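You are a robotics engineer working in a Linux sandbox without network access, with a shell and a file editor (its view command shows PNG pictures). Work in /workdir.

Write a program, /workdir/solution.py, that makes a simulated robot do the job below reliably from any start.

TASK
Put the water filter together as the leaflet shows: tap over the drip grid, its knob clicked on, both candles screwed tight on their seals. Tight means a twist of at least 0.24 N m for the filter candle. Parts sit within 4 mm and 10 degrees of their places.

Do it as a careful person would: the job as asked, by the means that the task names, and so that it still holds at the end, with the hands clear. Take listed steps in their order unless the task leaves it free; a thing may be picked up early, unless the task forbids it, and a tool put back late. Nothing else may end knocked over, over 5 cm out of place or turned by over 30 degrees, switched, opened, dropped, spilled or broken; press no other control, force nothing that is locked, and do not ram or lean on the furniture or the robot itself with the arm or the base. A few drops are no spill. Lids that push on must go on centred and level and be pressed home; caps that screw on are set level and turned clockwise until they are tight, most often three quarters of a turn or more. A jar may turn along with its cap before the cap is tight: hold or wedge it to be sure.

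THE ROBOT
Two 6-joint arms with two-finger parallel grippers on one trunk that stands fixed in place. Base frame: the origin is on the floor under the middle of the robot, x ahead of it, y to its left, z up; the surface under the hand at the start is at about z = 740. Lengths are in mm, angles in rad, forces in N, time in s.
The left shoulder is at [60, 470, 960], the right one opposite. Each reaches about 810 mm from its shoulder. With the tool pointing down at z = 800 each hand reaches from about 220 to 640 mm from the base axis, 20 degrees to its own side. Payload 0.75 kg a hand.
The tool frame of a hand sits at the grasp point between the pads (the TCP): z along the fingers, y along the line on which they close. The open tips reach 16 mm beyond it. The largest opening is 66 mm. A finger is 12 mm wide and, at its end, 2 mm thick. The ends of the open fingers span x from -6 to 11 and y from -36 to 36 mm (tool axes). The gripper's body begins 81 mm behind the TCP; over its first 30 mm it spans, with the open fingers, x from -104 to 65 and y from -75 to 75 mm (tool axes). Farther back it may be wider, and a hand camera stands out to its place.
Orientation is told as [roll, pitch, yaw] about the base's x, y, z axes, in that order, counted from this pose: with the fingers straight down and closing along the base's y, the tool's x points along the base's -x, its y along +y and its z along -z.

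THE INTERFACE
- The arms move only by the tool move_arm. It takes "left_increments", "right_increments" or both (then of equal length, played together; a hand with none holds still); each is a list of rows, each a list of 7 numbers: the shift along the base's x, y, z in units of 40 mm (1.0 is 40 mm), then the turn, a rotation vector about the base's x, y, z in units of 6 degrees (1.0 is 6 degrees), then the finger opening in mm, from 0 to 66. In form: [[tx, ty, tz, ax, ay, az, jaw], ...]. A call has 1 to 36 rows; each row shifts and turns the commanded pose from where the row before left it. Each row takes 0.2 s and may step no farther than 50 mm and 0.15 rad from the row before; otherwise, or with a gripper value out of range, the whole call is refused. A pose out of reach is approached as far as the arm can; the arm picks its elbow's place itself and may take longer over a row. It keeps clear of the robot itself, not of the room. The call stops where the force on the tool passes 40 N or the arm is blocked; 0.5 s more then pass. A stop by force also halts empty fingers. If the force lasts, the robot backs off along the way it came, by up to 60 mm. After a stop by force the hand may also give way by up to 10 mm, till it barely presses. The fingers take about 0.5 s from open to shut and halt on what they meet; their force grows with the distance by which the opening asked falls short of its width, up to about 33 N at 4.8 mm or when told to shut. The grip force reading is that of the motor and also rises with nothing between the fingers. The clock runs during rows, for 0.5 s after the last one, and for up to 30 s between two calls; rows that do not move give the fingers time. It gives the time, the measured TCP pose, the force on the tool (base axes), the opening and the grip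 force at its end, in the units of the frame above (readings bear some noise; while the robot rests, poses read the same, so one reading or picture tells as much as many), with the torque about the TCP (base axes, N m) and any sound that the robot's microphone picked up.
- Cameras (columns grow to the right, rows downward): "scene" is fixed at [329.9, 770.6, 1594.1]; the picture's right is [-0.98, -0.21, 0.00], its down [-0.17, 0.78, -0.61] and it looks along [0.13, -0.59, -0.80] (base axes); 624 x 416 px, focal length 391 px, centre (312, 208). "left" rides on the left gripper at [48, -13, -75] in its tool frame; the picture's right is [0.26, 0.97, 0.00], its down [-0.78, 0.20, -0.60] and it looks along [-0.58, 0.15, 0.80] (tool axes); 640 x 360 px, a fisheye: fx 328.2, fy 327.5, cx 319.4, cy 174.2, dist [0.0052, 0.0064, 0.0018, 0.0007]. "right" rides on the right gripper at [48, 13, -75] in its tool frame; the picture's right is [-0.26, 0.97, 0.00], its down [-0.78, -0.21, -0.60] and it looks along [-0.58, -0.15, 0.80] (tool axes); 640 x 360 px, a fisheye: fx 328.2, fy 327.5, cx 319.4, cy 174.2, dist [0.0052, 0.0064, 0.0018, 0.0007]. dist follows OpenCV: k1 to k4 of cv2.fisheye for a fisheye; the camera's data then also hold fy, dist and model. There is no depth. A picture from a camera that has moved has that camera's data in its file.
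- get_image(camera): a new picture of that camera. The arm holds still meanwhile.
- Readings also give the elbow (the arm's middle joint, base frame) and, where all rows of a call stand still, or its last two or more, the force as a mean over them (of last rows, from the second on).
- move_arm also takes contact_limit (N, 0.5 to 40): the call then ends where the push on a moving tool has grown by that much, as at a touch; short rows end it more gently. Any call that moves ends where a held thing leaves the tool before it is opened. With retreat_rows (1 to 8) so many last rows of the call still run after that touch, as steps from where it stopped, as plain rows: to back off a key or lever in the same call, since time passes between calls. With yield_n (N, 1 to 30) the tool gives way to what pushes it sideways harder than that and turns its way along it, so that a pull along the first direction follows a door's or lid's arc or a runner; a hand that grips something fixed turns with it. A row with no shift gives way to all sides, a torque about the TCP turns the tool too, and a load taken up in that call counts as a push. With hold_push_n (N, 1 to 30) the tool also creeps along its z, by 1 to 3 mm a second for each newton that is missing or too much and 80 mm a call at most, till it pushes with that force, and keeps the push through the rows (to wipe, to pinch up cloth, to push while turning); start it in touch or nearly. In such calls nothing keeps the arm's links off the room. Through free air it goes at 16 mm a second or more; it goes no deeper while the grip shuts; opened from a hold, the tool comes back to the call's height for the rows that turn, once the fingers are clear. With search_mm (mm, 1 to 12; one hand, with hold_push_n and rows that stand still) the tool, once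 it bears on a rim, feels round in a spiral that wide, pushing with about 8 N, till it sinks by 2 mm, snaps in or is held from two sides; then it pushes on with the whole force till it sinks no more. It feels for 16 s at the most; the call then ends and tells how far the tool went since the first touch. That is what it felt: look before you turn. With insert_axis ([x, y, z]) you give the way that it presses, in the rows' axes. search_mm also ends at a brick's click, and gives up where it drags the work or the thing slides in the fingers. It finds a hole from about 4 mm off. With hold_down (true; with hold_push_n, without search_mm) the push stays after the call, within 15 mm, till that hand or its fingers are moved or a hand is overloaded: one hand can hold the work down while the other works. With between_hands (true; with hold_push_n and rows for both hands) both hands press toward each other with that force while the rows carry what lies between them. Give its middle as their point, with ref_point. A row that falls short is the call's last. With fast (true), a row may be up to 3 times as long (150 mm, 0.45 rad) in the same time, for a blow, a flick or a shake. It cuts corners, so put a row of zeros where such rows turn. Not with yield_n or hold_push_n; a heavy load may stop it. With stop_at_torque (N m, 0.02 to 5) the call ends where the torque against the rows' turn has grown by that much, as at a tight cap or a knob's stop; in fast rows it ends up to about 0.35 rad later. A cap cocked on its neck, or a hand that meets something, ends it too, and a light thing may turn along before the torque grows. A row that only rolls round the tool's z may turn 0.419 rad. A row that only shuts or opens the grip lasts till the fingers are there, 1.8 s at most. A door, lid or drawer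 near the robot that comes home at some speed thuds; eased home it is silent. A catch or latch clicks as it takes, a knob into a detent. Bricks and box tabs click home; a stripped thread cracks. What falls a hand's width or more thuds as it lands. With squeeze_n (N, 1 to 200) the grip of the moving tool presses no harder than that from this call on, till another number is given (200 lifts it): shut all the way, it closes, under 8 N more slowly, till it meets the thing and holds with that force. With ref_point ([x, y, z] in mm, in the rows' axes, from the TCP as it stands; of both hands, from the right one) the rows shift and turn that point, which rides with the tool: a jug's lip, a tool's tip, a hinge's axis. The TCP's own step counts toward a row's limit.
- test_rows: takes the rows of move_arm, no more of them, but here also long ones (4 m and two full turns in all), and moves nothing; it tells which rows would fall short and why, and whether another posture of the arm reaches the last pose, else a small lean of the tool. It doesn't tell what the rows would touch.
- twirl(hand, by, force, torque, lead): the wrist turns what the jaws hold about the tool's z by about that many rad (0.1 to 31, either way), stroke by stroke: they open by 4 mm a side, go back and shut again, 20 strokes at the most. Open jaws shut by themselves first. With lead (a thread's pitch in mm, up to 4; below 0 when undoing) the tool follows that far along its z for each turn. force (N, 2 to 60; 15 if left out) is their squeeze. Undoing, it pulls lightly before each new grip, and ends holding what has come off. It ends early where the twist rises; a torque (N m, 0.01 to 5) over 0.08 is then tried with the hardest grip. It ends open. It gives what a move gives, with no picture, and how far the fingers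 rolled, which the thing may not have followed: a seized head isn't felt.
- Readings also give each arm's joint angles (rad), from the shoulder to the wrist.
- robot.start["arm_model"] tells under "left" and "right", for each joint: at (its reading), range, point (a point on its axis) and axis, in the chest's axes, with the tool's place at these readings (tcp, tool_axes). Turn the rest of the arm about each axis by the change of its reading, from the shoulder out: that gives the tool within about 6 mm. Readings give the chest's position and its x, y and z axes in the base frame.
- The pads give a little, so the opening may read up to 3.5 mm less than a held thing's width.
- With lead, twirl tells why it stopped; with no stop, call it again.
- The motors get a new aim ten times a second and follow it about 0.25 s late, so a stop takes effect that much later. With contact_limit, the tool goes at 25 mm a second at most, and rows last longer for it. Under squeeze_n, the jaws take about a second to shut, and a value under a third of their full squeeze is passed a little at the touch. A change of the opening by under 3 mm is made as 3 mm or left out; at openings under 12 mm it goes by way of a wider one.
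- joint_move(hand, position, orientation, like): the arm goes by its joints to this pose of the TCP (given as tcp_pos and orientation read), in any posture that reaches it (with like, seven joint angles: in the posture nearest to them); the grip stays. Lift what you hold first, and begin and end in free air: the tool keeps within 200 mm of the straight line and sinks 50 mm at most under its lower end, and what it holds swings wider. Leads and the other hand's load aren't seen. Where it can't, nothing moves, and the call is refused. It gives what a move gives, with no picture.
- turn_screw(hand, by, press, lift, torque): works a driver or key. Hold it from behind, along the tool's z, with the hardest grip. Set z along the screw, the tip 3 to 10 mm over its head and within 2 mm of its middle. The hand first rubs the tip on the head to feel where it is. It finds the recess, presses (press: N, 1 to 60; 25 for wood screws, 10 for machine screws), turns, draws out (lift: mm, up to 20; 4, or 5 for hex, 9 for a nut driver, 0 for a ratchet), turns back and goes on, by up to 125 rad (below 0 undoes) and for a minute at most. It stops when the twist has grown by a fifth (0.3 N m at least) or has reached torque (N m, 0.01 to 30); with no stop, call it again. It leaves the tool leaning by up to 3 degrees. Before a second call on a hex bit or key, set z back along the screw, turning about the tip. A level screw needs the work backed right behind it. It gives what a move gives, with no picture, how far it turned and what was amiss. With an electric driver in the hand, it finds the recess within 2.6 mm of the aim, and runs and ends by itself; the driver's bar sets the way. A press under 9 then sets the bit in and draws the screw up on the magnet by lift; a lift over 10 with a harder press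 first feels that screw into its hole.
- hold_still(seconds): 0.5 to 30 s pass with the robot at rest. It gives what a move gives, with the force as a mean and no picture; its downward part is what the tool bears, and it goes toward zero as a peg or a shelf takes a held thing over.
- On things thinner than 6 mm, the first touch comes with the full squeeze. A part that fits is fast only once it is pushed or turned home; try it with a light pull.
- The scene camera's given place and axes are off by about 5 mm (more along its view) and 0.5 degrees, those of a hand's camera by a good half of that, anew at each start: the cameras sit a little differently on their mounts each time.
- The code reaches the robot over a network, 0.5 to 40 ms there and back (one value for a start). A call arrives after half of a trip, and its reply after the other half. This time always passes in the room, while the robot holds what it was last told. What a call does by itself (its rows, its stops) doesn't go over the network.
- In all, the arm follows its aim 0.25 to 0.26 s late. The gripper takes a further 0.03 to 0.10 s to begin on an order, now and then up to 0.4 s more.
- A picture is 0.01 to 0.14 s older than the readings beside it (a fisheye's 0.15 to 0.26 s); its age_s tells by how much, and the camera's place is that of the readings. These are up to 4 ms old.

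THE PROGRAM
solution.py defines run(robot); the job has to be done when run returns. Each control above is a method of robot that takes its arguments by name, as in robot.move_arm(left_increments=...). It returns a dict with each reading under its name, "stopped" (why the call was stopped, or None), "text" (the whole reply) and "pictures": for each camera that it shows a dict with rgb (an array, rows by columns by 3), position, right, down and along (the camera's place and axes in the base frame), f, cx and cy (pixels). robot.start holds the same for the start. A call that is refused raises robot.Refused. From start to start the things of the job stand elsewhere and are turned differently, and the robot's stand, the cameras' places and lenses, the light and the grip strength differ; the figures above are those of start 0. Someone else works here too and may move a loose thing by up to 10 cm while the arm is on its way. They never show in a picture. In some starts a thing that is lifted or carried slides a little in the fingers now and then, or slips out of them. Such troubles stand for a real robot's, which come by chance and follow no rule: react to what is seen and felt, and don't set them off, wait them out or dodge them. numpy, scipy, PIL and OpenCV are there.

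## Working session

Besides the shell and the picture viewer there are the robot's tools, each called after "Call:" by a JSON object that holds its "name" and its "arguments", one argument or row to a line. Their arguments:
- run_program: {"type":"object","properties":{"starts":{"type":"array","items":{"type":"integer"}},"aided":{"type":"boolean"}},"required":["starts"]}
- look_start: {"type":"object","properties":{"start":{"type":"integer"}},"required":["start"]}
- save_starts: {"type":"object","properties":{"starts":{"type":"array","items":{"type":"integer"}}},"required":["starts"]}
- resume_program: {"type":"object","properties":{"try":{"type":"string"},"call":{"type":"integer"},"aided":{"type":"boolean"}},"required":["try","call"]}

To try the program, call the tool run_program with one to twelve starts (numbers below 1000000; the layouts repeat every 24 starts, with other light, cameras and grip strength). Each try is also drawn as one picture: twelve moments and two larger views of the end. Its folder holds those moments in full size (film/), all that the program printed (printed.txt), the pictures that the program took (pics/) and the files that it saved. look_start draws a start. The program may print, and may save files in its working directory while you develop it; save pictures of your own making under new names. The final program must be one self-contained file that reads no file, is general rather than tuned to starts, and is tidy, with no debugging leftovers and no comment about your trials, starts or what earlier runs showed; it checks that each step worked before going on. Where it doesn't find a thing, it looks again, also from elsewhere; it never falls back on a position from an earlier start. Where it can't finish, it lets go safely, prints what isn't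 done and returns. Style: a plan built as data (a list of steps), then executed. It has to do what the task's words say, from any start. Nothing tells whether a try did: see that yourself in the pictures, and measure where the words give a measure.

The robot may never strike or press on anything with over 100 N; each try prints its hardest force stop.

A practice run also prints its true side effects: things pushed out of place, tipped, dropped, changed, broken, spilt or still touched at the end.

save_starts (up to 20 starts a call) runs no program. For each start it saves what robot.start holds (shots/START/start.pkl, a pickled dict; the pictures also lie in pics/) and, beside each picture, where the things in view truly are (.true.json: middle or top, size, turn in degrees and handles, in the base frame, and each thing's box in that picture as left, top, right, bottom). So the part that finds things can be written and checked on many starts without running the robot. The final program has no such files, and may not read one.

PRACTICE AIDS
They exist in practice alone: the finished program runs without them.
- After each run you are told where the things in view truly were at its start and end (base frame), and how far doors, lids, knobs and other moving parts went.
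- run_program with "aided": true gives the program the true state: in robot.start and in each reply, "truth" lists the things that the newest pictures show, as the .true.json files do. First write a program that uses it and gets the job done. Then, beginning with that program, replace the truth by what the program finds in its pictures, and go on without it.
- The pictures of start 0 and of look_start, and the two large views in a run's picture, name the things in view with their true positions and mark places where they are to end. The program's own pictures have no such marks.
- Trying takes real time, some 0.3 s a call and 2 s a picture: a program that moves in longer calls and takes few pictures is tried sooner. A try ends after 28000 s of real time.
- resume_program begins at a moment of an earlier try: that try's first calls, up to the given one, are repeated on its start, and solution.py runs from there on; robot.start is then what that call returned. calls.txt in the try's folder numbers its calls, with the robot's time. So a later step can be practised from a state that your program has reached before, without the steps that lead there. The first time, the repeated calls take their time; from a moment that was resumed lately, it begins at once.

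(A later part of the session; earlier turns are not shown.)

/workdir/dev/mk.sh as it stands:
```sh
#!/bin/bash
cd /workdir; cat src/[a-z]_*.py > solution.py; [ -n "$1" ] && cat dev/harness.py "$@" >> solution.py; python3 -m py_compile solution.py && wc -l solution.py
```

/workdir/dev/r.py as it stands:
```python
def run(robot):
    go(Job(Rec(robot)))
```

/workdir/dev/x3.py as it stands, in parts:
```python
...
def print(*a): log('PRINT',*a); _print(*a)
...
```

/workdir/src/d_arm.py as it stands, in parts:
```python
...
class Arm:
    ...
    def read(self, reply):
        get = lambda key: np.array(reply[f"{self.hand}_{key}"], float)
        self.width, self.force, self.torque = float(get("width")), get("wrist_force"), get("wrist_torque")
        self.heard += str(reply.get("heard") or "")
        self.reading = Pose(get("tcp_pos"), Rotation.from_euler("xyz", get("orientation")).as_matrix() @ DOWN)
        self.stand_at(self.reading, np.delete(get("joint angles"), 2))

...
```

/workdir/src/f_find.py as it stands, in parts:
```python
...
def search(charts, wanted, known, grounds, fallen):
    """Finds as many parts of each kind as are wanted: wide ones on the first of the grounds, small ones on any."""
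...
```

Call:
{"name": "run_program", "arguments": {
  "starts": [4008,4009,4010,4011,4012,4013,4014,4015,4016,4017,4018,4019],
  "aided": false
}}

```text
start 4008: the program ran to its end; ended at 1309 s after 613 calls; force stops 1, the hardest at 40 N; side effects: none; picture: runs/048_start4008/film.png
truly, at the start (base frame, mm): filter stand middle [607.0, 82.0, 776.0], turned -98.0 degrees; drip grid middle [382.0, 85.0, 749.0], turned 97.0 degrees; tap tank middle [663.0, 362.0, 799.0], turned -92.0 degrees; stone cage middle [456.0, 304.0, 774.0], turned 100.0 degrees; middle dish middle [418.0, 458.0, 756.0], turned 85.0 degrees; carbon cartridge middle [586.0, 526.0, 765.0], turned 101.0 degrees; candle tank middle [664.0, -151.0, 788.0], turned -81.0 degrees; filter lid middle [425.0, -275.0, 762.0], turned 86.0 degrees; rubber seal middle [338.0, 12.0, 744.0], turned 75.0 degrees; rubber seal middle [358.0, -71.0, 744.0], turned 77.0 degrees; tap knob middle [365.0, 183.0, 749.0], turned 120.0 degrees; filter candle middle [487.0, -99.0, 776.0], turned 85.0 degrees; filter candle middle [583.0, -337.0, 776.0], turned 81.0 degrees
truly, at the end (base frame, mm): filter stand middle [341.0, -126.0, 776.0], turned -97.0 degrees; drip grid middle [247.0, -115.0, 755.0], turned 104.0 degrees; tap tank middle [348.0, -128.0, 861.0], turned -97.0 degrees; stone cage middle [373.0, -132.0, 848.0], turned 103.0 degrees; middle dish middle [373.0, -130.0, 928.0], turned -64.0 degrees; carbon cartridge middle [373.0, -130.0, 909.0], turned 101.0 degrees; candle tank middle [371.0, -131.0, 983.0], turned -96.0 degrees; filter lid middle [372.0, -131.0, 1045.0], turned 86.0 degrees; tap knob middle [247.0, -115.0, 859.0], turned 165.0 degrees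; filter candle middle [367.0, -172.0, 992.0], turned 93.0 degrees; filter candle middle [376.0, -89.0, 992.0], turned 72.0 degrees
Trouble in 'set the middle dish on the tap tank': the dish does not sit well in the left hand
The candle 1 is tight, at a twist of 0.50 N m.
The candle 2 is tight, at a twist of 0.54 N m.
The water filter is put together.

start 4009: the program ran to its end; ended at 1463 s after 670 calls; force stops 0; side effects: none; picture: runs/048_start4009/film.png
truly, at the start (base frame, mm): filter stand middle [590.0, 81.0, 776.0], turned -102.0 degrees; drip grid middle [378.0, 78.0, 749.0], turned 99.0 degrees; tap tank middle [661.0, 337.0, 799.0], turned -90.0 degrees; stone cage middle [466.0, 295.0, 774.0], turned 76.0 degrees; middle dish middle [426.0, 451.0, 756.0], turned 100.0 degrees; carbon cartridge middle [652.0, 508.0, 765.0], turned 91.0 degrees; candle tank middle [662.0, -147.0, 788.0], turned -92.0 degrees; filter lid middle [411.0, -269.0, 762.0], turned 95.0 degrees; rubber seal middle [348.0, -6.0, 744.0], turned 79.0 degrees; rubber seal middle [405.0, -94.0, 744.0], turned 98.0 degrees; tap knob middle [394.0, 232.0, 749.0], turned 60.0 degrees; filter candle middle [495.0, -107.0, 776.0], turned 76.0 degrees; filter candle middle [628.0, -296.0, 776.0], turned 90.0 degrees
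truly, at the end (base frame, mm): filter stand middle [342.0, -122.0, 776.0], turned -100.0 degrees; drip grid middle [248.0, -106.0, 755.0], turned 115.0 degrees; tap tank middle [349.0, -128.0, 861.0], turned -93.0 degrees; stone cage middle [375.0, -129.0, 848.0], turned 29.0 degrees; middle dish middle [375.0, -130.0, 928.0], turned -55.0 degrees; carbon cartridge middle [374.0, -130.0, 909.0], turned 76.0 degrees; candle tank middle [375.0, -131.0, 983.0], turned -101.0 degrees; filter lid middle [376.0, -132.0, 1045.0], turned 92.0 degrees; tap knob middle [247.0, -123.0, 859.0], turned 98.0 degrees; filter candle middle [367.0, -173.0, 992.0], turned 69.0 degrees; filter candle middle [382.0, -90.0, 992.0], turned 82.0 degrees
Trouble in 'set the middle dish on the tap tank': the left hand was stopped in row 8 (left hand): the held thing left the tool; the commanded pose is now the measured one
The candle 1 is tight, at a twist of 0.45 N m.
The candle 2 is tight, at a twist of 0.48 N m.
The water filter is put together.

start 4010: the program ran to its end; ended at 1340 s after 619 calls; force stops 0; side effects: none; picture: runs/048_start4010/film.png
truly, at the start (base frame, mm): filter stand middle [603.0, 88.0, 776.0], turned -102.0 degrees; drip grid middle [388.0, 94.0, 749.0], turned 53.0 degrees; tap tank middle [658.0, 353.0, 799.0], turned -88.0 degrees; stone cage middle [488.0, 316.0, 774.0], turned 90.0 degrees; middle dish middle [406.0, 457.0, 756.0], turned 94.0 degrees; carbon cartridge middle [603.0, 539.0, 765.0], turned 105.0 degrees; candle tank middle [664.0, -157.0, 788.0], turned -90.0 degrees; filter lid middle [450.0, -264.0, 762.0], turned 104.0 degrees; rubber seal middle [376.0, 15.0, 744.0], turned 86.0 degrees; rubber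 seal middle [345.0, -38.0, 744.0], turned 94.0 degrees; tap knob middle [347.0, 286.0, 749.0], turned 102.0 degrees; filter candle middle [446.0, -100.0, 776.0], turned 86.0 degrees; filter candle middle [626.0, -328.0, 776.0], turned 65.0 degrees
truly, at the end (base frame, mm): filter stand middle [353.0, -123.0, 776.0], turned -101.0 degrees; drip grid middle [260.0, -104.0, 755.0], turned 57.0 degrees; tap tank middle [359.0, -129.0, 861.0], turned -94.0 degrees; stone cage middle [386.0, -131.0, 848.0], turned 92.0 degrees; middle dish middle [384.0, -131.0, 928.0], turned -57.0 degrees; carbon cartridge middle [384.0, -132.0, 909.0], turned 104.0 degrees; candle tank middle [384.0, -132.0, 983.0], turned -104.0 degrees; filter lid middle [383.0, -133.0, 1045.0], turned 104.0 degrees; rubber seal middle [373.0, -172.0, 951.0], turned 158.0 degrees; tap knob middle [258.0, -122.0, 859.0], turned 155.0 degrees; filter candle middle [373.0, -173.0, 992.0], turned 91.0 degrees; filter candle middle [394.0, -91.0, 992.0], turned 54.0 degrees
The candle 1 is tight, at a twist of 0.59 N m.
The candle 2 is tight, at a twist of 0.52 N m.
The water filter is put together.

start 4011: the program ran to its end; ended at 1311 s after 613 calls; force stops 1, the hardest at 40 N; side effects: none; picture: runs/048_start4011/film.png
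truly, at the start (base frame, mm): filter stand middle [625.0, 101.0, 776.0], turned -81.0 degrees; drip grid middle [420.0, 142.0, 749.0], turned 120.0 degrees; tap tank middle [661.0, 354.0, 799.0], turned -92.0 degrees; stone cage middle [465.0, 272.0, 774.0], turned 71.0 degrees; middle dish middle [422.0, 448.0, 756.0], turned 97.0 degrees; carbon cartridge middle [578.0, 526.0, 765.0], turned 108.0 degrees; candle tank middle [649.0, -144.0, 788.0], turned -97.0 degrees; filter lid middle [408.0, -251.0, 762.0], turned 97.0 degrees; rubber seal middle [367.0, 20.0, 744.0], turned 82.0 degrees; rubber seal middle [341.0, -102.0, 744.0], turned 121.0 degrees; tap knob middle [363.0, 221.0, 749.0], turned 84.0 degrees; filter candle middle [477.0, -88.0, 776.0], turned 100.0 degrees; filter candle middle [625.0, -344.0, 776.0], turned 125.0 degrees
truly, at the end (base frame, mm): filter stand middle [349.0, -133.0, 776.0], turned -80.0 degrees; drip grid middle [257.0, -149.0, 755.0], turned 105.0 degrees; tap tank middle [357.0, -131.0, 861.0], turned -78.0 degrees; stone cage middle [383.0, -126.0, 848.0], turned 72.0 degrees; middle dish middle [382.0, -125.0, 928.0], turned -53.0 degrees; carbon cartridge middle [382.0, -124.0, 909.0], turned 108.0 degrees; candle tank middle [381.0, -124.0, 983.0], turned -80.0 degrees; filter lid middle [382.0, -125.0, 1045.0], turned 97.0 degrees; rubber seal middle [388.0, -165.0, 951.0], turned -166.0 degrees; tap knob middle [257.0, -151.0, 859.0], turned 145.0 degrees; filter candle middle [388.0, -166.0, 992.0], turned 141.0 degrees; filter candle middle [374.0, -83.0, 992.0], turned 131.0 degrees
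The candle 1 is tight, at a twist of 0.57 N m.
The candle 2 is tight, at a twist of 0.52 N m.
The water filter is put together.

start 4012: the program ran to its end; ended at 1291 s after 614 calls; force stops 0; side effects: none; picture: runs/048_start4012/film.png
truly, at the start (base frame, mm): filter stand middle [572.0, 76.0, 776.0], turned -88.0 degrees; drip grid middle [352.0, 203.0, 749.0], turned 108.0 degrees; tap tank middle [657.0, 322.0, 799.0], turned -90.0 degrees; stone cage middle [470.0, 241.0, 774.0], turned 53.0 degrees; middle dish middle [427.0, 506.0, 756.0], turned 94.0 degrees; carbon cartridge middle [691.0, 468.0, 765.0], turned 100.0 degrees; candle tank middle [667.0, -162.0, 788.0], turned -93.0 degrees; filter lid middle [439.0, -253.0, 762.0], turned 78.0 degrees; rubber seal middle [342.0, 125.0, 744.0], turned 66.0 degrees; rubber seal middle [390.0, -4.0, 744.0], turned 120.0 degrees; tap knob middle [454.0, 346.0, 749.0], turned 121.0 degrees; filter candle middle [434.0, -87.0, 776.0], turned 89.0 degrees; filter candle middle [623.0, -346.0, 776.0], turned 97.0 degrees
truly, at the end (base frame, mm): filter stand middle [348.0, -132.0, 776.0], turned -91.0 degrees; drip grid middle [253.0, -131.0, 755.0], turned 129.0 degrees; tap tank middle [356.0, -133.0, 861.0], turned -88.0 degrees; stone cage middle [381.0, -132.0, 848.0], turned 66.0 degrees; middle dish middle [380.0, -131.0, 928.0], turned -100.0 degrees; carbon cartridge middle [380.0, -131.0, 909.0], turned 85.0 degrees; candle tank middle [379.0, -132.0, 983.0], turned -89.0 degrees; filter lid middle [380.0, -132.0, 1045.0], turned 78.0 degrees; rubber seal middle [379.0, -174.0, 951.0], turned 135.0 degrees; tap knob middle [254.0, -136.0, 859.0], turned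 153.0 degrees; filter candle middle [380.0, -174.0, 992.0], turned 112.0 degrees; filter candle middle [379.0, -90.0, 992.0], turned 101.0 degrees
The candle 1 is tight, at a twist of 0.56 N m.
The candle 2 is tight, at a twist of 0.52 N m.
The water filter is put together.

start 4013: the program ran to its end; ended at 1236 s after 580 calls; force stops 0; side effects: none; picture: runs/048_start4013/film.png
truly, at the start (base frame, mm): filter stand middle [600.0, 89.0, 776.0], turned -83.0 degrees; drip grid middle [385.0, 89.0, 749.0], turned 81.0 degrees; tap tank middle [672.0, 323.0, 799.0], turned -90.0 degrees; stone cage middle [447.0, 312.0, 774.0], turned 87.0 degrees; middle dish middle [418.0, 501.0, 756.0], turned 92.0 degrees; carbon cartridge middle [692.0, 485.0, 765.0], turned 59.0 degrees; candle tank middle [672.0, -168.0, 788.0], turned -89.0 degrees; filter lid middle [436.0, -259.0, 762.0], turned 90.0 degrees; rubber seal middle [414.0, 1.0, 744.0], turned 86.0 degrees; rubber seal middle [343.0, -48.0, 744.0], turned 92.0 degrees; tap knob middle [364.0, 311.0, 749.0], turned 118.0 degrees; filter candle middle [445.0, -93.0, 776.0], turned 61.0 degrees; filter candle middle [582.0, -340.0, 776.0], turned 80.0 degrees
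truly, at the end (base frame, mm): filter stand middle [343.0, -130.0, 776.0], turned -81.0 degrees; drip grid middle [250.0, -146.0, 755.0], turned 108.0 degrees; tap tank middle [351.0, -127.0, 861.0], turned -82.0 degrees; stone cage middle [377.0, -123.0, 848.0], turned 87.0 degrees; middle dish middle [375.0, -124.0, 928.0], turned -73.0 degrees; carbon cartridge middle [375.0, -123.0, 909.0], turned 43.0 degrees; candle tank middle [374.0, -123.0, 983.0], turned -82.0 degrees; filter lid middle [374.0, -123.0, 1045.0], turned 90.0 degrees; tap knob middle [250.0, -142.0, 859.0], turned 162.0 degrees; filter candle middle [380.0, -165.0, 992.0], turned 69.0 degrees; filter candle middle [369.0, -82.0, 992.0], turned 71.0 degrees
The candle 1 is tight, at a twist of 0.50 N m.
The candle 2 is tight, at a twist of 0.46 N m.
The water filter is put together.

start 4014: the program ran to its end; ended at 1298 s after 609 calls; force stops 0; side effects: none; picture: runs/048_start4014/film.png
truly, at the start (base frame, mm): filter stand middle [594.0, 121.0, 776.0], turned -86.0 degrees; drip grid middle [350.0, 179.0, 749.0], turned 86.0 degrees; tap tank middle [657.0, 340.0, 799.0], turned -87.0 degrees; stone cage middle [479.0, 344.0, 774.0], turned 88.0 degrees; middle dish middle [403.0, 494.0, 756.0], turned 93.0 degrees; carbon cartridge middle [731.0, 506.0, 765.0], turned 71.0 degrees; candle tank middle [671.0, -130.0, 788.0], turned -87.0 degrees; filter lid middle [403.0, -276.0, 762.0], turned 87.0 degrees; rubber seal middle [408.0, 36.0, 744.0], turned 55.0 degrees; rubber seal middle [382.0, -84.0, 744.0], turned 95.0 degrees; tap knob middle [415.0, 330.0, 749.0], turned 121.0 degrees; filter candle middle [481.0, -55.0, 776.0], turned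 96.0 degrees; filter candle middle [612.0, -297.0, 776.0], turned 126.0 degrees
truly, at the end (base frame, mm): filter stand middle [346.0, -133.0, 776.0], turned -89.0 degrees; drip grid middle [251.0, -134.0, 755.0], turned 108.0 degrees; tap tank middle [353.0, -134.0, 861.0], turned -88.0 degrees; stone cage middle [379.0, -134.0, 848.0], turned 60.0 degrees; middle dish middle [379.0, -135.0, 928.0], turned -102.0 degrees; carbon cartridge middle [378.0, -135.0, 909.0], turned 40.0 degrees; candle tank middle [378.0, -135.0, 983.0], turned -89.0 degrees; filter lid middle [377.0, -136.0, 1045.0], turned 86.0 degrees; rubber seal middle [379.0, -178.0, 951.0], turned 158.0 degrees; tap knob middle [251.0, -138.0, 859.0], turned 164.0 degrees; filter candle middle [378.0, -177.0, 992.0], turned 105.0 degrees; filter candle middle [377.0, -93.0, 992.0], turned 132.0 degrees
The candle 1 is tight, at a twist of 0.49 N m.
The candle 2 is tight, at a twist of 0.54 N m.
The water filter is put together.

start 4015: the program ran to its end; ended at 1245 s after 587 calls; force stops 0; side effects: none; picture: runs/048_start4015/film.png
truly, at the start (base frame, mm): filter stand middle [585.0, 80.0, 776.0], turned -92.0 degrees; drip grid middle [375.0, 216.0, 749.0], turned 83.0 degrees; tap tank middle [654.0, 339.0, 799.0], turned -91.0 degrees; stone cage middle [487.0, 239.0, 774.0], turned 96.0 degrees; middle dish middle [418.0, 444.0, 756.0], turned 89.0 degrees; carbon cartridge middle [645.0, 489.0, 765.0], turned 89.0 degrees; candle tank middle [669.0, -167.0, 788.0], turned -88.0 degrees; filter lid middle [435.0, -291.0, 762.0], turned 105.0 degrees; rubber seal middle [372.0, 53.0, 744.0], turned 79.0 degrees; rubber seal middle [369.0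, -66.0, 744.0], turned 73.0 degrees; tap knob middle [349.0, 302.0, 749.0], turned 83.0 degrees; filter candle middle [484.0, -74.0, 776.0], turned 96.0 degrees; filter candle middle [642.0, -311.0, 776.0], turned 91.0 degrees
truly, at the end (base frame, mm): filter stand middle [349.0, -126.0, 776.0], turned -93.0 degrees; drip grid middle [255.0, -121.0, 755.0], turned 96.0 degrees; tap tank middle [356.0, -127.0, 861.0], turned -94.0 degrees; stone cage middle [381.0, -129.0, 848.0], turned 96.0 degrees; middle dish middle [381.0, -131.0, 928.0], turned -64.0 degrees; carbon cartridge middle [381.0, -131.0, 909.0], turned 61.0 degrees; candle tank middle [381.0, -132.0, 983.0], turned -94.0 degrees; filter lid middle [380.0, -133.0, 1045.0], turned 106.0 degrees; rubber seal middle [379.0, -173.0, 951.0], turned 134.0 degrees; tap knob middle [254.0, -120.0, 859.0], turned 143.0 degrees; filter candle middle [384.0, -90.0, 992.0], turned 102.0 degrees; filter candle middle [378.0, -174.0, 992.0], turned 129.0 degrees
Trouble in 'hang the cartridge in the dish': the cartridge is not where it was
The candle 1 is tight, at a twist of 0.53 N m.
The candle 2 is tight, at a twist of 0.60 N m.
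The water filter is put together.

start 4016: the program ran to its end; ended at 1207 s after 570 calls; force stops 0; side effects: none; picture: runs/048_start4016/film.png
truly, at the start (base frame, mm): filter stand middle [567.0, 78.0, 776.0], turned -79.0 degrees; drip grid middle [365.0, 104.0, 749.0], turned 63.0 degrees; tap tank middle [664.0, 365.0, 799.0], turned -88.0 degrees; stone cage middle [457.0, 294.0, 774.0], turned 94.0 degrees; middle dish middle [434.0, 454.0, 756.0], turned 85.0 degrees; carbon cartridge middle [724.0, 524.0, 765.0], turned 81.0 degrees; candle tank middle [682.0, -160.0, 788.0], turned -89.0 degrees; filter lid middle [438.0, -295.0, 762.0], turned 94.0 degrees; rubber seal middle [345.0, 25.0, 744.0], turned 82.0 degrees; rubber seal middle [337.0, -75.0, 744.0], turned 99.0 degrees; tap knob middle [363.0, 183.0, 749.0], turned 85.0 degrees; filter candle middle [466.0, -113.0, 776.0], turned 84.0 degrees; filter candle middle [603.0, -337.0, 776.0], turned 109.0 degrees
truly, at the end (base frame, mm): filter stand middle [344.0, -138.0, 776.0], turned -79.0 degrees; drip grid middle [251.0, -157.0, 755.0], turned 92.0 degrees; tap tank middle [351.0, -136.0, 861.0], turned -79.0 degrees; stone cage middle [376.0, -132.0, 848.0], turned 95.0 degrees; middle dish middle [375.0, -130.0, 928.0], turned -65.0 degrees; carbon cartridge middle [375.0, -130.0, 909.0], turned 51.0 degrees; candle tank middle [374.0, -130.0, 983.0], turned -78.0 degrees; filter lid middle [375.0, -130.0, 1045.0], turned 93.0 degrees; tap knob middle [251.0, -155.0, 859.0], turned 149.0 degrees; filter candle middle [383.0, -172.0, 992.0], turned 105.0 degrees; filter candle middle [366.0, -89.0, 992.0], turned 116.0 degrees
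The candle 1 is tight, at a twist of 0.48 N m.
The candle 2 is tight, at a twist of 0.47 N m.
The water filter is put together.

start 4017: the program ran to its end; ended at 1285 s after 595 calls; force stops 3, the hardest at 40 N; side effects: none; picture: runs/048_start4017/film.png
truly, at the start (base frame, mm): filter stand middle [591.0, 91.0, 776.0], turned -80.0 degrees; drip grid middle [389.0, 165.0, 749.0], turned 110.0 degrees; tap tank middle [665.0, 315.0, 799.0], turned -91.0 degrees; stone cage middle [469.0, 282.0, 774.0], turned 73.0 degrees; middle dish middle [416.0, 447.0, 756.0], turned 92.0 degrees; carbon cartridge middle [600.0, 522.0, 765.0], turned 93.0 degrees; candle tank middle [678.0, -144.0, 788.0], turned -98.0 degrees; filter lid middle [441.0, -245.0, 762.0], turned 78.0 degrees; rubber seal middle [336.0, 42.0, 744.0], turned 64.0 degrees; rubber seal middle [370.0, -42.0, 744.0], turned 88.0 degrees; tap knob middle [337.0, 245.0, 749.0], turned 100.0 degrees; filter candle middle [460.0, -87.0, 776.0], turned 102.0 degrees; filter candle middle [602.0, -328.0, 776.0], turned 72.0 degrees
truly, at the end (base frame, mm): filter stand middle [348.0, -135.0, 776.0], turned -78.0 degrees; drip grid middle [255.0, -156.0, 755.0], turned 106.0 degrees; tap tank middle [355.0, -133.0, 861.0], turned -82.0 degrees; stone cage middle [381.0, -130.0, 848.0], turned 60.0 degrees; middle dish middle [380.0, -130.0, 928.0], turned -56.0 degrees; carbon cartridge middle [381.0, -131.0, 909.0], turned 94.0 degrees; candle tank middle [380.0, -132.0, 983.0], turned -79.0 degrees; filter lid middle [379.0, -133.0, 1045.0], turned 81.0 degrees; rubber seal middle [388.0, -173.0, 951.0], turned 3.0 degrees; tap knob middle [254.0, -148.0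, 859.0], turned 161.0 degrees; filter candle middle [388.0, -173.0, 992.0], turned 143.0 degrees; filter candle middle [371.0, -90.0, 992.0], turned 78.0 degrees
Trouble in 'draw the stand within reach of both hands': the cage is not where it was
Trouble in 'set the candle tank on the dish': the right hand was stopped in row 4 (right hand): the force on the tool passed its limit at 40 N (the readings are from after the stop); the commanded pose is now the measured one
The candle 1 is tight, at a twist of 0.59 N m.
The candle 2 is tight, at a twist of 0.52 N m.
The water filter is put together.

start 4018: the program ran to its end; ended at 1281 s after 605 calls; force stops 0; side effects: none; picture: runs/048_start4018/film.png
truly, at the start (base frame, mm): filter stand middle [587.0, 89.0, 776.0], turned -99.0 degrees; drip grid middle [379.0, 74.0, 749.0], turned 79.0 degrees; tap tank middle [668.0, 317.0, 799.0], turned -89.0 degrees; stone cage middle [467.0, 289.0, 774.0], turned 77.0 degrees; middle dish middle [429.0, 508.0, 756.0], turned 102.0 degrees; carbon cartridge middle [615.0, 515.0, 765.0], turned 97.0 degrees; candle tank middle [661.0, -147.0, 788.0], turned -101.0 degrees; filter lid middle [406.0, -227.0, 762.0], turned 92.0 degrees; rubber seal middle [348.0, -7.0, 744.0], turned 100.0 degrees; rubber seal middle [410.0, -20.0, 744.0], turned 99.0 degrees; tap knob middle [385.0, 216.0, 749.0], turned 99.0 degrees; filter candle middle [479.0, -90.0, 776.0], turned 93.0 degrees; filter candle middle [604.0, -310.0, 776.0], turned 57.0 degrees
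truly, at the end (base frame, mm): filter stand middle [347.0, -125.0, 776.0], turned -96.0 degrees; drip grid middle [253.0, -115.0, 755.0], turned 96.0 degrees; tap tank middle [353.0, -127.0, 861.0], turned -94.0 degrees; stone cage middle [379.0, -128.0, 848.0], turned 33.0 degrees; middle dish middle [379.0, -127.0, 928.0], turned -64.0 degrees; carbon cartridge middle [379.0, -126.0, 909.0], turned 96.0 degrees; candle tank middle [378.0, -127.0, 983.0], turned -96.0 degrees; filter lid middle [379.0, -127.0, 1045.0], turned 92.0 degrees; rubber seal middle [374.0, -168.0, 951.0], turned 161.0 degrees; rubber seal middle [382.0, -84.0, 951.0], turned 100.0 degrees; tap knob middle [252.0, -120.0, 859.0], turned 149.0 degrees; filter candle middle [374.0, -169.0, 992.0], turned 101.0 degrees; filter candle middle [382.0, -85.0, 992.0], turned 50.0 degrees
The candle 1 is tight, at a twist of 0.47 N m.
The candle 2 is tight, at a twist of 0.49 N m.
The water filter is put together.

start 4019: the program ran to its end; ended at 1193 s after 564 calls; force stops 0; side effects: none; picture: runs/048_start4019/film.png
truly, at the start (base frame, mm): filter stand middle [564.0, 60.0, 776.0], turned -87.0 degrees; drip grid middle [370.0, 124.0, 749.0], turned 112.0 degrees; tap tank middle [668.0, 315.0, 799.0], turned -92.0 degrees; stone cage middle [475.0, 273.0, 774.0], turned 71.0 degrees; middle dish middle [421.0, 480.0, 756.0], turned 106.0 degrees; carbon cartridge middle [700.0, 522.0, 765.0], turned 111.0 degrees; candle tank middle [679.0, -154.0, 788.0], turned -94.0 degrees; filter lid middle [422.0, -261.0, 762.0], turned 91.0 degrees; rubber seal middle [352.0, 8.0, 744.0], turned 69.0 degrees; rubber seal middle [375.0, -100.0, 744.0], turned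 62.0 degrees; tap knob middle [384.0, 239.0, 749.0], turned 109.0 degrees; filter candle middle [450.0, -106.0, 776.0], turned 77.0 degrees; filter candle middle [574.0, -324.0, 776.0], turned 85.0 degrees
truly, at the end (base frame, mm): filter stand middle [345.0, -131.0, 776.0], turned -90.0 degrees; drip grid middle [250.0, -132.0, 755.0], turned 122.0 degrees; tap tank middle [354.0, -128.0, 861.0], turned -94.0 degrees; stone cage middle [379.0, -130.0, 848.0], turned 70.0 degrees; middle dish middle [380.0, -129.0, 928.0], turned -46.0 degrees; carbon cartridge middle [380.0, -129.0, 909.0], turned 80.0 degrees; candle tank middle [380.0, -129.0, 983.0], turned -91.0 degrees; filter lid middle [381.0, -128.0, 1045.0], turned 90.0 degrees; rubber seal middle [380.0, -171.0, 951.0], turned 119.0 degrees; tap knob middle [252.0, -120.0, 859.0], turned 153.0 degrees; filter candle middle [380.0, -171.0, 992.0], turned 71.0 degrees; filter candle middle [381.0, -87.0, 992.0], turned 90.0 degrees
The candle 1 is tight, at a twist of 0.46 N m.
The candle 2 is tight, at a twist of 0.50 N m.
The water filter is put together.
```

```bash
cd /workdir; python - <<'E'
import glob,re
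for r in sorted(glob.glob('runs/0[2-4]*_start*')):
    try: L=open(r+'/dev.txt').read().split('\n')
    except: continue
    if not any('STEP 19' in l for l in L) or not any('STEP 0 ' in l for l in L): continue
    last={}
    for l in L[-16:]:
        m=re.search(r'TRUE (filter stand|tap tank|candle tank) \[.*?\] (\S+)',l)
        if m: last[m[1]]=float(m[2])
    tw=[re.search(r'TWIST (.*)',l)[1][:24] for l in L if 'TWIST' in l]
    if len(last)==3: print(r[5:],'tap %+.0f'%(last['tap tank']-last['filter stand']),'candle %+.0f'%((last['candle tank']-last['filter stand']+90)%180-90),end=' | ')
E
ls runs/048_start4009/pics | wc -l; ls runs/048_start4009/pics | tail -12; tail -32 runs/048_start4009/calls.txt | cut -c1-120
```

```text
032_start313 tap +0 candle +2 | 032_start314 tap +2 candle +1 | 032_start315 tap +1 candle -1 | 032_start316 tap +2 candle +2 | 032_start317 tap +0 candle +1 | 032_start318 tap +4 candle +1 | 032_start319 tap +0 candle +0 | 032_start320 tap +2 candle +0 | 032_start321 tap +3 candle -2 | 032_start322 tap +1 candle -2 | 032_start323 tap -2 candle -1 | 037_start2020 tap +0 candle +1 | 037_start2021 tap +0 candle +0 | 037_start2022 tap +0 candle -2 | 037_start2023 tap +2 candle +3 | 037_start2024 tap +0 candle -1 | 037_start2025 tap -5 candle -1 | 037_start2026 tap -1 candle +4 | 037_start2028 tap -1 candle +1 | 037_start2029 tap +0 candle +3 | 037_start2030 tap +1 candle +0 | 037_start2031 tap -1 candle +0 | 041_start3000 tap +1 candle +0 | 041_start3001 tap -4 candle -2 | 041_start3002 tap +1 candle +1 | 041_start3003 tap +0 candle -1 | 041_start3004 tap +2 candle +2 | 041_start3005 tap +0 candle +0 | 041_start3006 tap +0 candle -1 | 041_start3008 tap -1 candle -1 | 041_start3009 tap +1 candle +0 | 041_start3010 tap -2 candle +2 | 041_start3011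 tap -1 candle -2 | 390
686_scene.json
686_scene.png
691_right.json
691_right.png
693_right.json
693_right.png
695_right.json
695_right.png
702_right.json
702_right.png
703_scene.json
703_scene.png
639 1388.4 s get_image
640 1393.7 s move_arm
641 1394.5 s joint_move
642 1401.8 s move_arm
643 1401.8 s get_image
644 1406.2 s move_arm
645 1406.2 s get_image
646 1407.2 s get_image
647 1414.8 s move_arm
648 1415.5 s joint_move
649 1420.8 s move_arm
650 1420.8 s get_image
651 1421.0 s get_image
652 1424.1 s move_arm
653 1426.2 s move_arm
654 1427.8 s move_arm
655 1429.7 s move_arm
656 1429.7 s get_image
657 1437.0 s move_arm
658 1437.0 s get_image
659 1439.4 s move_arm
660 1439.4 s get_image
661 1441.3 s move_arm
662 1442.6 s move_arm
663 1449.6 s move_arm
664 1451.5 s move_arm
665 1453.9 s move_arm
666 1456.9 s move_arm
667 1456.9 s get_image
668 1457.5 s get_image
669 1462.6 s move_arm
670 1463.3 s joint_move
```

```bash
cd /workdir; dev/mk.sh dev/x3.py dev/r.py
```

```text
2503 solution.py
```

Call:
{"name": "run_program", "arguments": {
  "starts": [4009,4010],
  "aided": true
}}

```text
start 4009: the program ran to its end; ended at 1407 s after 650 calls; force stops 0; side effects: none; picture: runs/049_start4009/film.png
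truly, at the start (base frame, mm): filter stand middle [590.0, 81.0, 776.0], turned -102.0 degrees; drip grid middle [378.0, 78.0, 749.0], turned 99.0 degrees; tap tank middle [661.0, 337.0, 799.0], turned -90.0 degrees; stone cage middle [466.0, 295.0, 774.0], turned 76.0 degrees; middle dish middle [426.0, 451.0, 756.0], turned 100.0 degrees; carbon cartridge middle [652.0, 508.0, 765.0], turned 91.0 degrees; candle tank middle [662.0, -147.0, 788.0], turned -92.0 degrees; filter lid middle [411.0, -269.0, 762.0], turned 95.0 degrees; rubber seal middle [348.0, -6.0, 744.0], turned 79.0 degrees; rubber seal middle [405.0, -94.0, 744.0], turned 98.0 degrees; tap knob middle [394.0, 232.0, 749.0], turned 60.0 degrees; filter candle middle [495.0, -107.0, 776.0], turned 76.0 degrees; filter candle middle [628.0, -296.0, 776.0], turned 90.0 degrees
truly, at the end (base frame, mm): filter stand middle [345.0, -122.0, 776.0], turned -101.0 degrees; drip grid middle [253.0, -103.0, 755.0], turned 108.0 degrees; tap tank middle [352.0, -128.0, 861.0], turned -93.0 degrees; stone cage middle [377.0, -130.0, 848.0], turned 31.0 degrees; middle dish middle [377.0, -131.0, 928.0], turned -52.0 degrees; carbon cartridge middle [377.0, -130.0, 909.0], turned 79.0 degrees; candle tank middle [376.0, -131.0, 983.0], turned -102.0 degrees; filter lid middle [376.0, -133.0, 1045.0], turned 94.0 degrees; rubber seal middle [367.0, -173.0, 951.0], turned 141.0 degrees; tap knob middle [250.0, -123.0, 859.0], turned 97.0 degrees; filter candle middle [385.0, -90.0, 992.0], turned 66.0 degrees; filter candle middle [367.0, -173.0, 992.0], turned 115.0 degrees
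Trouble in 'draw the stand within reach of both hands': the lid is not where it was
The candle 1 is tight, at a twist of 0.58 N m.
The candle 2 is tight, at a twist of 0.52 N m.

start 4010: the program ran to its end; ended at 1284 s after 597 calls; force stops 0; side effects: none; picture: runs/049_start4010/film.png
truly, at the start (base frame, mm): filter stand middle [603.0, 88.0, 776.0], turned -102.0 degrees; drip grid middle [388.0, 94.0, 749.0], turned 53.0 degrees; tap tank middle [658.0, 353.0, 799.0], turned -88.0 degrees; stone cage middle [488.0, 316.0, 774.0], turned 90.0 degrees; middle dish middle [406.0, 457.0, 756.0], turned 94.0 degrees; carbon cartridge middle [603.0, 539.0, 765.0], turned 105.0 degrees; candle tank middle [664.0, -157.0, 788.0], turned -90.0 degrees; filter lid middle [450.0, -264.0, 762.0], turned 104.0 degrees; rubber seal middle [376.0, 15.0, 744.0], turned 86.0 degrees; rubber seal middle [345.0, -38.0, 744.0], turned 94.0 degrees; tap knob middle [347.0, 286.0, 749.0], turned 102.0 degrees; filter candle middle [446.0, -100.0, 776.0], turned 86.0 degrees; filter candle middle [626.0, -328.0, 776.0], turned 65.0 degrees
truly, at the end (base frame, mm): filter stand middle [355.0, -122.0, 776.0], turned -102.0 degrees; drip grid middle [263.0, -103.0, 755.0], turned 61.0 degrees; tap tank middle [362.0, -124.0, 861.0], turned -103.0 degrees; stone cage middle [386.0, -130.0, 848.0], turned 90.0 degrees; middle dish middle [386.0, -131.0, 928.0], turned -57.0 degrees; carbon cartridge middle [386.0, -130.0, 909.0], turned 103.0 degrees; candle tank middle [385.0, -131.0, 983.0], turned -106.0 degrees; filter lid middle [384.0, -132.0, 1045.0], turned 104.0 degrees; rubber seal middle [373.0, -170.0, 951.0], turned 173.0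 degrees; tap knob middle [263.0, -101.0, 859.0], turned 147.0 degrees; filter candle middle [373.0, -171.0, 992.0], turned 76.0 degrees; filter candle middle [396.0, -90.0, 992.0], turned 54.0 degrees
The candle 1 is tight, at a twist of 0.52 N m.
The candle 2 is tight, at a twist of 0.46 N m.
```

```bash
cd /workdir; cp dev/solution_048.py solution.py; for r in 049_start4009 049_start4010; do echo == $r; grep "STEP\|TRUE tap tank\|TRUE filter stand\|TRUE candle tank\|TWIST\|PRINT\|SQUARE\|askew" runs/$r/dev.txt | cut -c1-110 | awk '/STEP 3 /{f=1} f'; done
```

```text
== 049_start4009
 473 #183 STEP 3 set the tap tank on the stand, its tap over the grid clock 
 520 #207    TRUE filter stand [345.0, -122.0, 776.0] -101.0 0 [740.0, 812.0]
 520 #207    TRUE tap tank [353.0, -124.0, 861.0] -101.0 0 [802.0, 920.0]
 520 #207 STEP 4 see that the tap is over the grid clock 
 531 #212 STEP 5 click the knob on the tap clock 
 612 #244 STEP 6 turn the tap true over the grid clock 
 643 #258 TWIST tap tank right 0.050686865325327624
 687 #279 TWIST tap tank right -0.0865103032755341
 732 #300 TWIST tap tank right 0.10512952287283683
 776 #321 STEP 7 set the stone cage in the tap tank clock 
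 824 #346    TRUE tap tank [352.0, -128.0, 861.0] -94.0 0 [802.0, 920.0]
 824 #346 STEP 8 set the middle dish on the tap tank clock 
 882 #371    TRUE tap tank [352.0, -128.0, 861.0] -93.0 0 [802.0, 920.0]
 882 #371 STEP 9 hang the cartridge in the dish clock 
 930 #392 STEP 10 set the candle tank on the dish clock 
 980 #414    TRUE candle tank [377.0, -131.0, 983.0] -100.0 0 [935.0, 1031.0]
 980 #414 STEP 11 put a seal on the first stud clock 
1037 #440    TRUE candle tank [377.0, -131.0, 983.0] -100.0 0 [935.0, 1031.0]
1037 #440 STEP 12 put a seal on the second stud clock 
1090 #464    TRUE candle tank [377.0, -131.0, 983.0] -100.0 0 [935.0, 1031.0]
1090 #464 STEP 13 set a candle on the first stud clock 
1140 #482    TRUE candle tank [377.0, -131.0, 983.0] -100.0 0 [935.0, 1031.0]
1140 #482 STEP 14 screw the first candle tight clock 
1282 #537 PRINT The candle 1 is tight, at a twist of 0.58 N m.
1282 #537 STEP 15 set a candle on the second stud clock 
1331 #560    TRUE candle tank [377.0, -131.0, 983.0] -104.0 0 [935.0, 1031.0]
1331 #560 STEP 16 screw the second candle tight clock 
1490 #614 PRINT The candle 2 is tight, at a twist of 0.52 N m.
1490 #614 STEP 17 turn the candle tank true clock 
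1526 #625 STEP 18 put the lid on clock 
1593 #646    TRUE candle tank [376.0, -131.0, 983.0] -102.0 0 [935.0, 1031.0]
1593 #646 STEP 19 take the hands away clock 
1600 #650    TRUE filter stand [345.0, -122.0, 776.0] -101.0 0 [740.0, 812.0]
1600 #650    TRUE tap tank [352.0, -128.0, 861.0] -93.0 0 [802.0, 920.0]
1600 #650    TRUE candle tank [376.0, -131.0, 983.0] -102.0 0 [935.0, 1031.0]
== 049_start4010
 404 #149 STEP 3 set the tap tank on the stand, its tap over the grid clock 
 454 #172    TRUE filter stand [355.0, -121.0, 776.0] -102.0 0 [740.0, 812.0]
 454 #172    TRUE tap tank [363.0, -123.0, 861.0] -104.0 0 [802.0, 920.0]
 454 #172 STEP 4 see that the tap is over the grid clock 
 465 #177 STEP 5 click the knob on the tap clock 
 538 #209 STEP 6 turn the tap true over the grid clock 
 573 #223 TWIST tap tank right 0.1335955150582393
 618 #244 TWIST tap tank right -0.12259527305589124
 661 #265 STEP 7 set the stone cage in the tap tank clock 
 704 #289    TRUE tap tank [362.0, -123.0, 861.0] -102.0 0 [802.0, 920.0]
 704 #289 STEP 8 set the middle dish on the tap tank clock 
 762 #314    TRUE tap tank [362.0, -123.0, 861.0] -102.0 0 [802.0, 920.0]
 762 #314 STEP 9 hang the cartridge in the dish clock 
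 815 #334 STEP 10 set the candle tank on the dish clock 
 875 #360    TRUE candle tank [386.0, -129.0, 983.0] -102.0 0 [935.0, 1031.0]
 875 #360 STEP 11 put a seal on the first stud clock 
 933 #385    TRUE candle tank [386.0, -129.0, 983.0] -102.0 0 [935.0, 1031.0]
 933 #385 STEP 12 put a seal on the second stud clock 
 985 #409    TRUE candle tank [385.0, -129.0, 983.0] -102.0 0 [935.0, 1031.0]
 985 #409 STEP 13 set a candle on the first stud clock 
1031 #430    TRUE candle tank [385.0, -128.0, 983.0] -102.0 0 [935.0, 1031.0]
1031 #430 STEP 14 screw the first candle tight clock 
1172 #484 PRINT The candle 1 is tight, at a twist of 0.52 N m.
1172 #484 STEP 15 set a candle on the second stud clock 
1218 #505    TRUE candle tank [385.0, -130.0, 983.0] -103.0 0 [935.0, 1031.0]
1218 #505 STEP 16 screw the second candle tight clock 
1379 #562 PRINT The candle 2 is tight, at a twist of 0.46 N m.
1379 #562 STEP 17 turn the candle tank true clock 
1409 #573 STEP 18 put the lid on clock 
1479 #593    TRUE candle tank [385.0, -131.0, 983.0] -106.0 0 [935.0, 1031.0]
1479 #593 STEP 19 take the hands away clock 
1486 #597    TRUE filter stand [355.0, -122.0, 776.0] -102.0 0 [740.0, 812.0]
1486 #597    TRUE tap tank [362.0, -124.0, 861.0] -103.0 0 [802.0, 920.0]
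1486 #597    TRUE candle tank [385.0, -131.0, 983.0] -106.0 0 [935.0, 1031.0]
```

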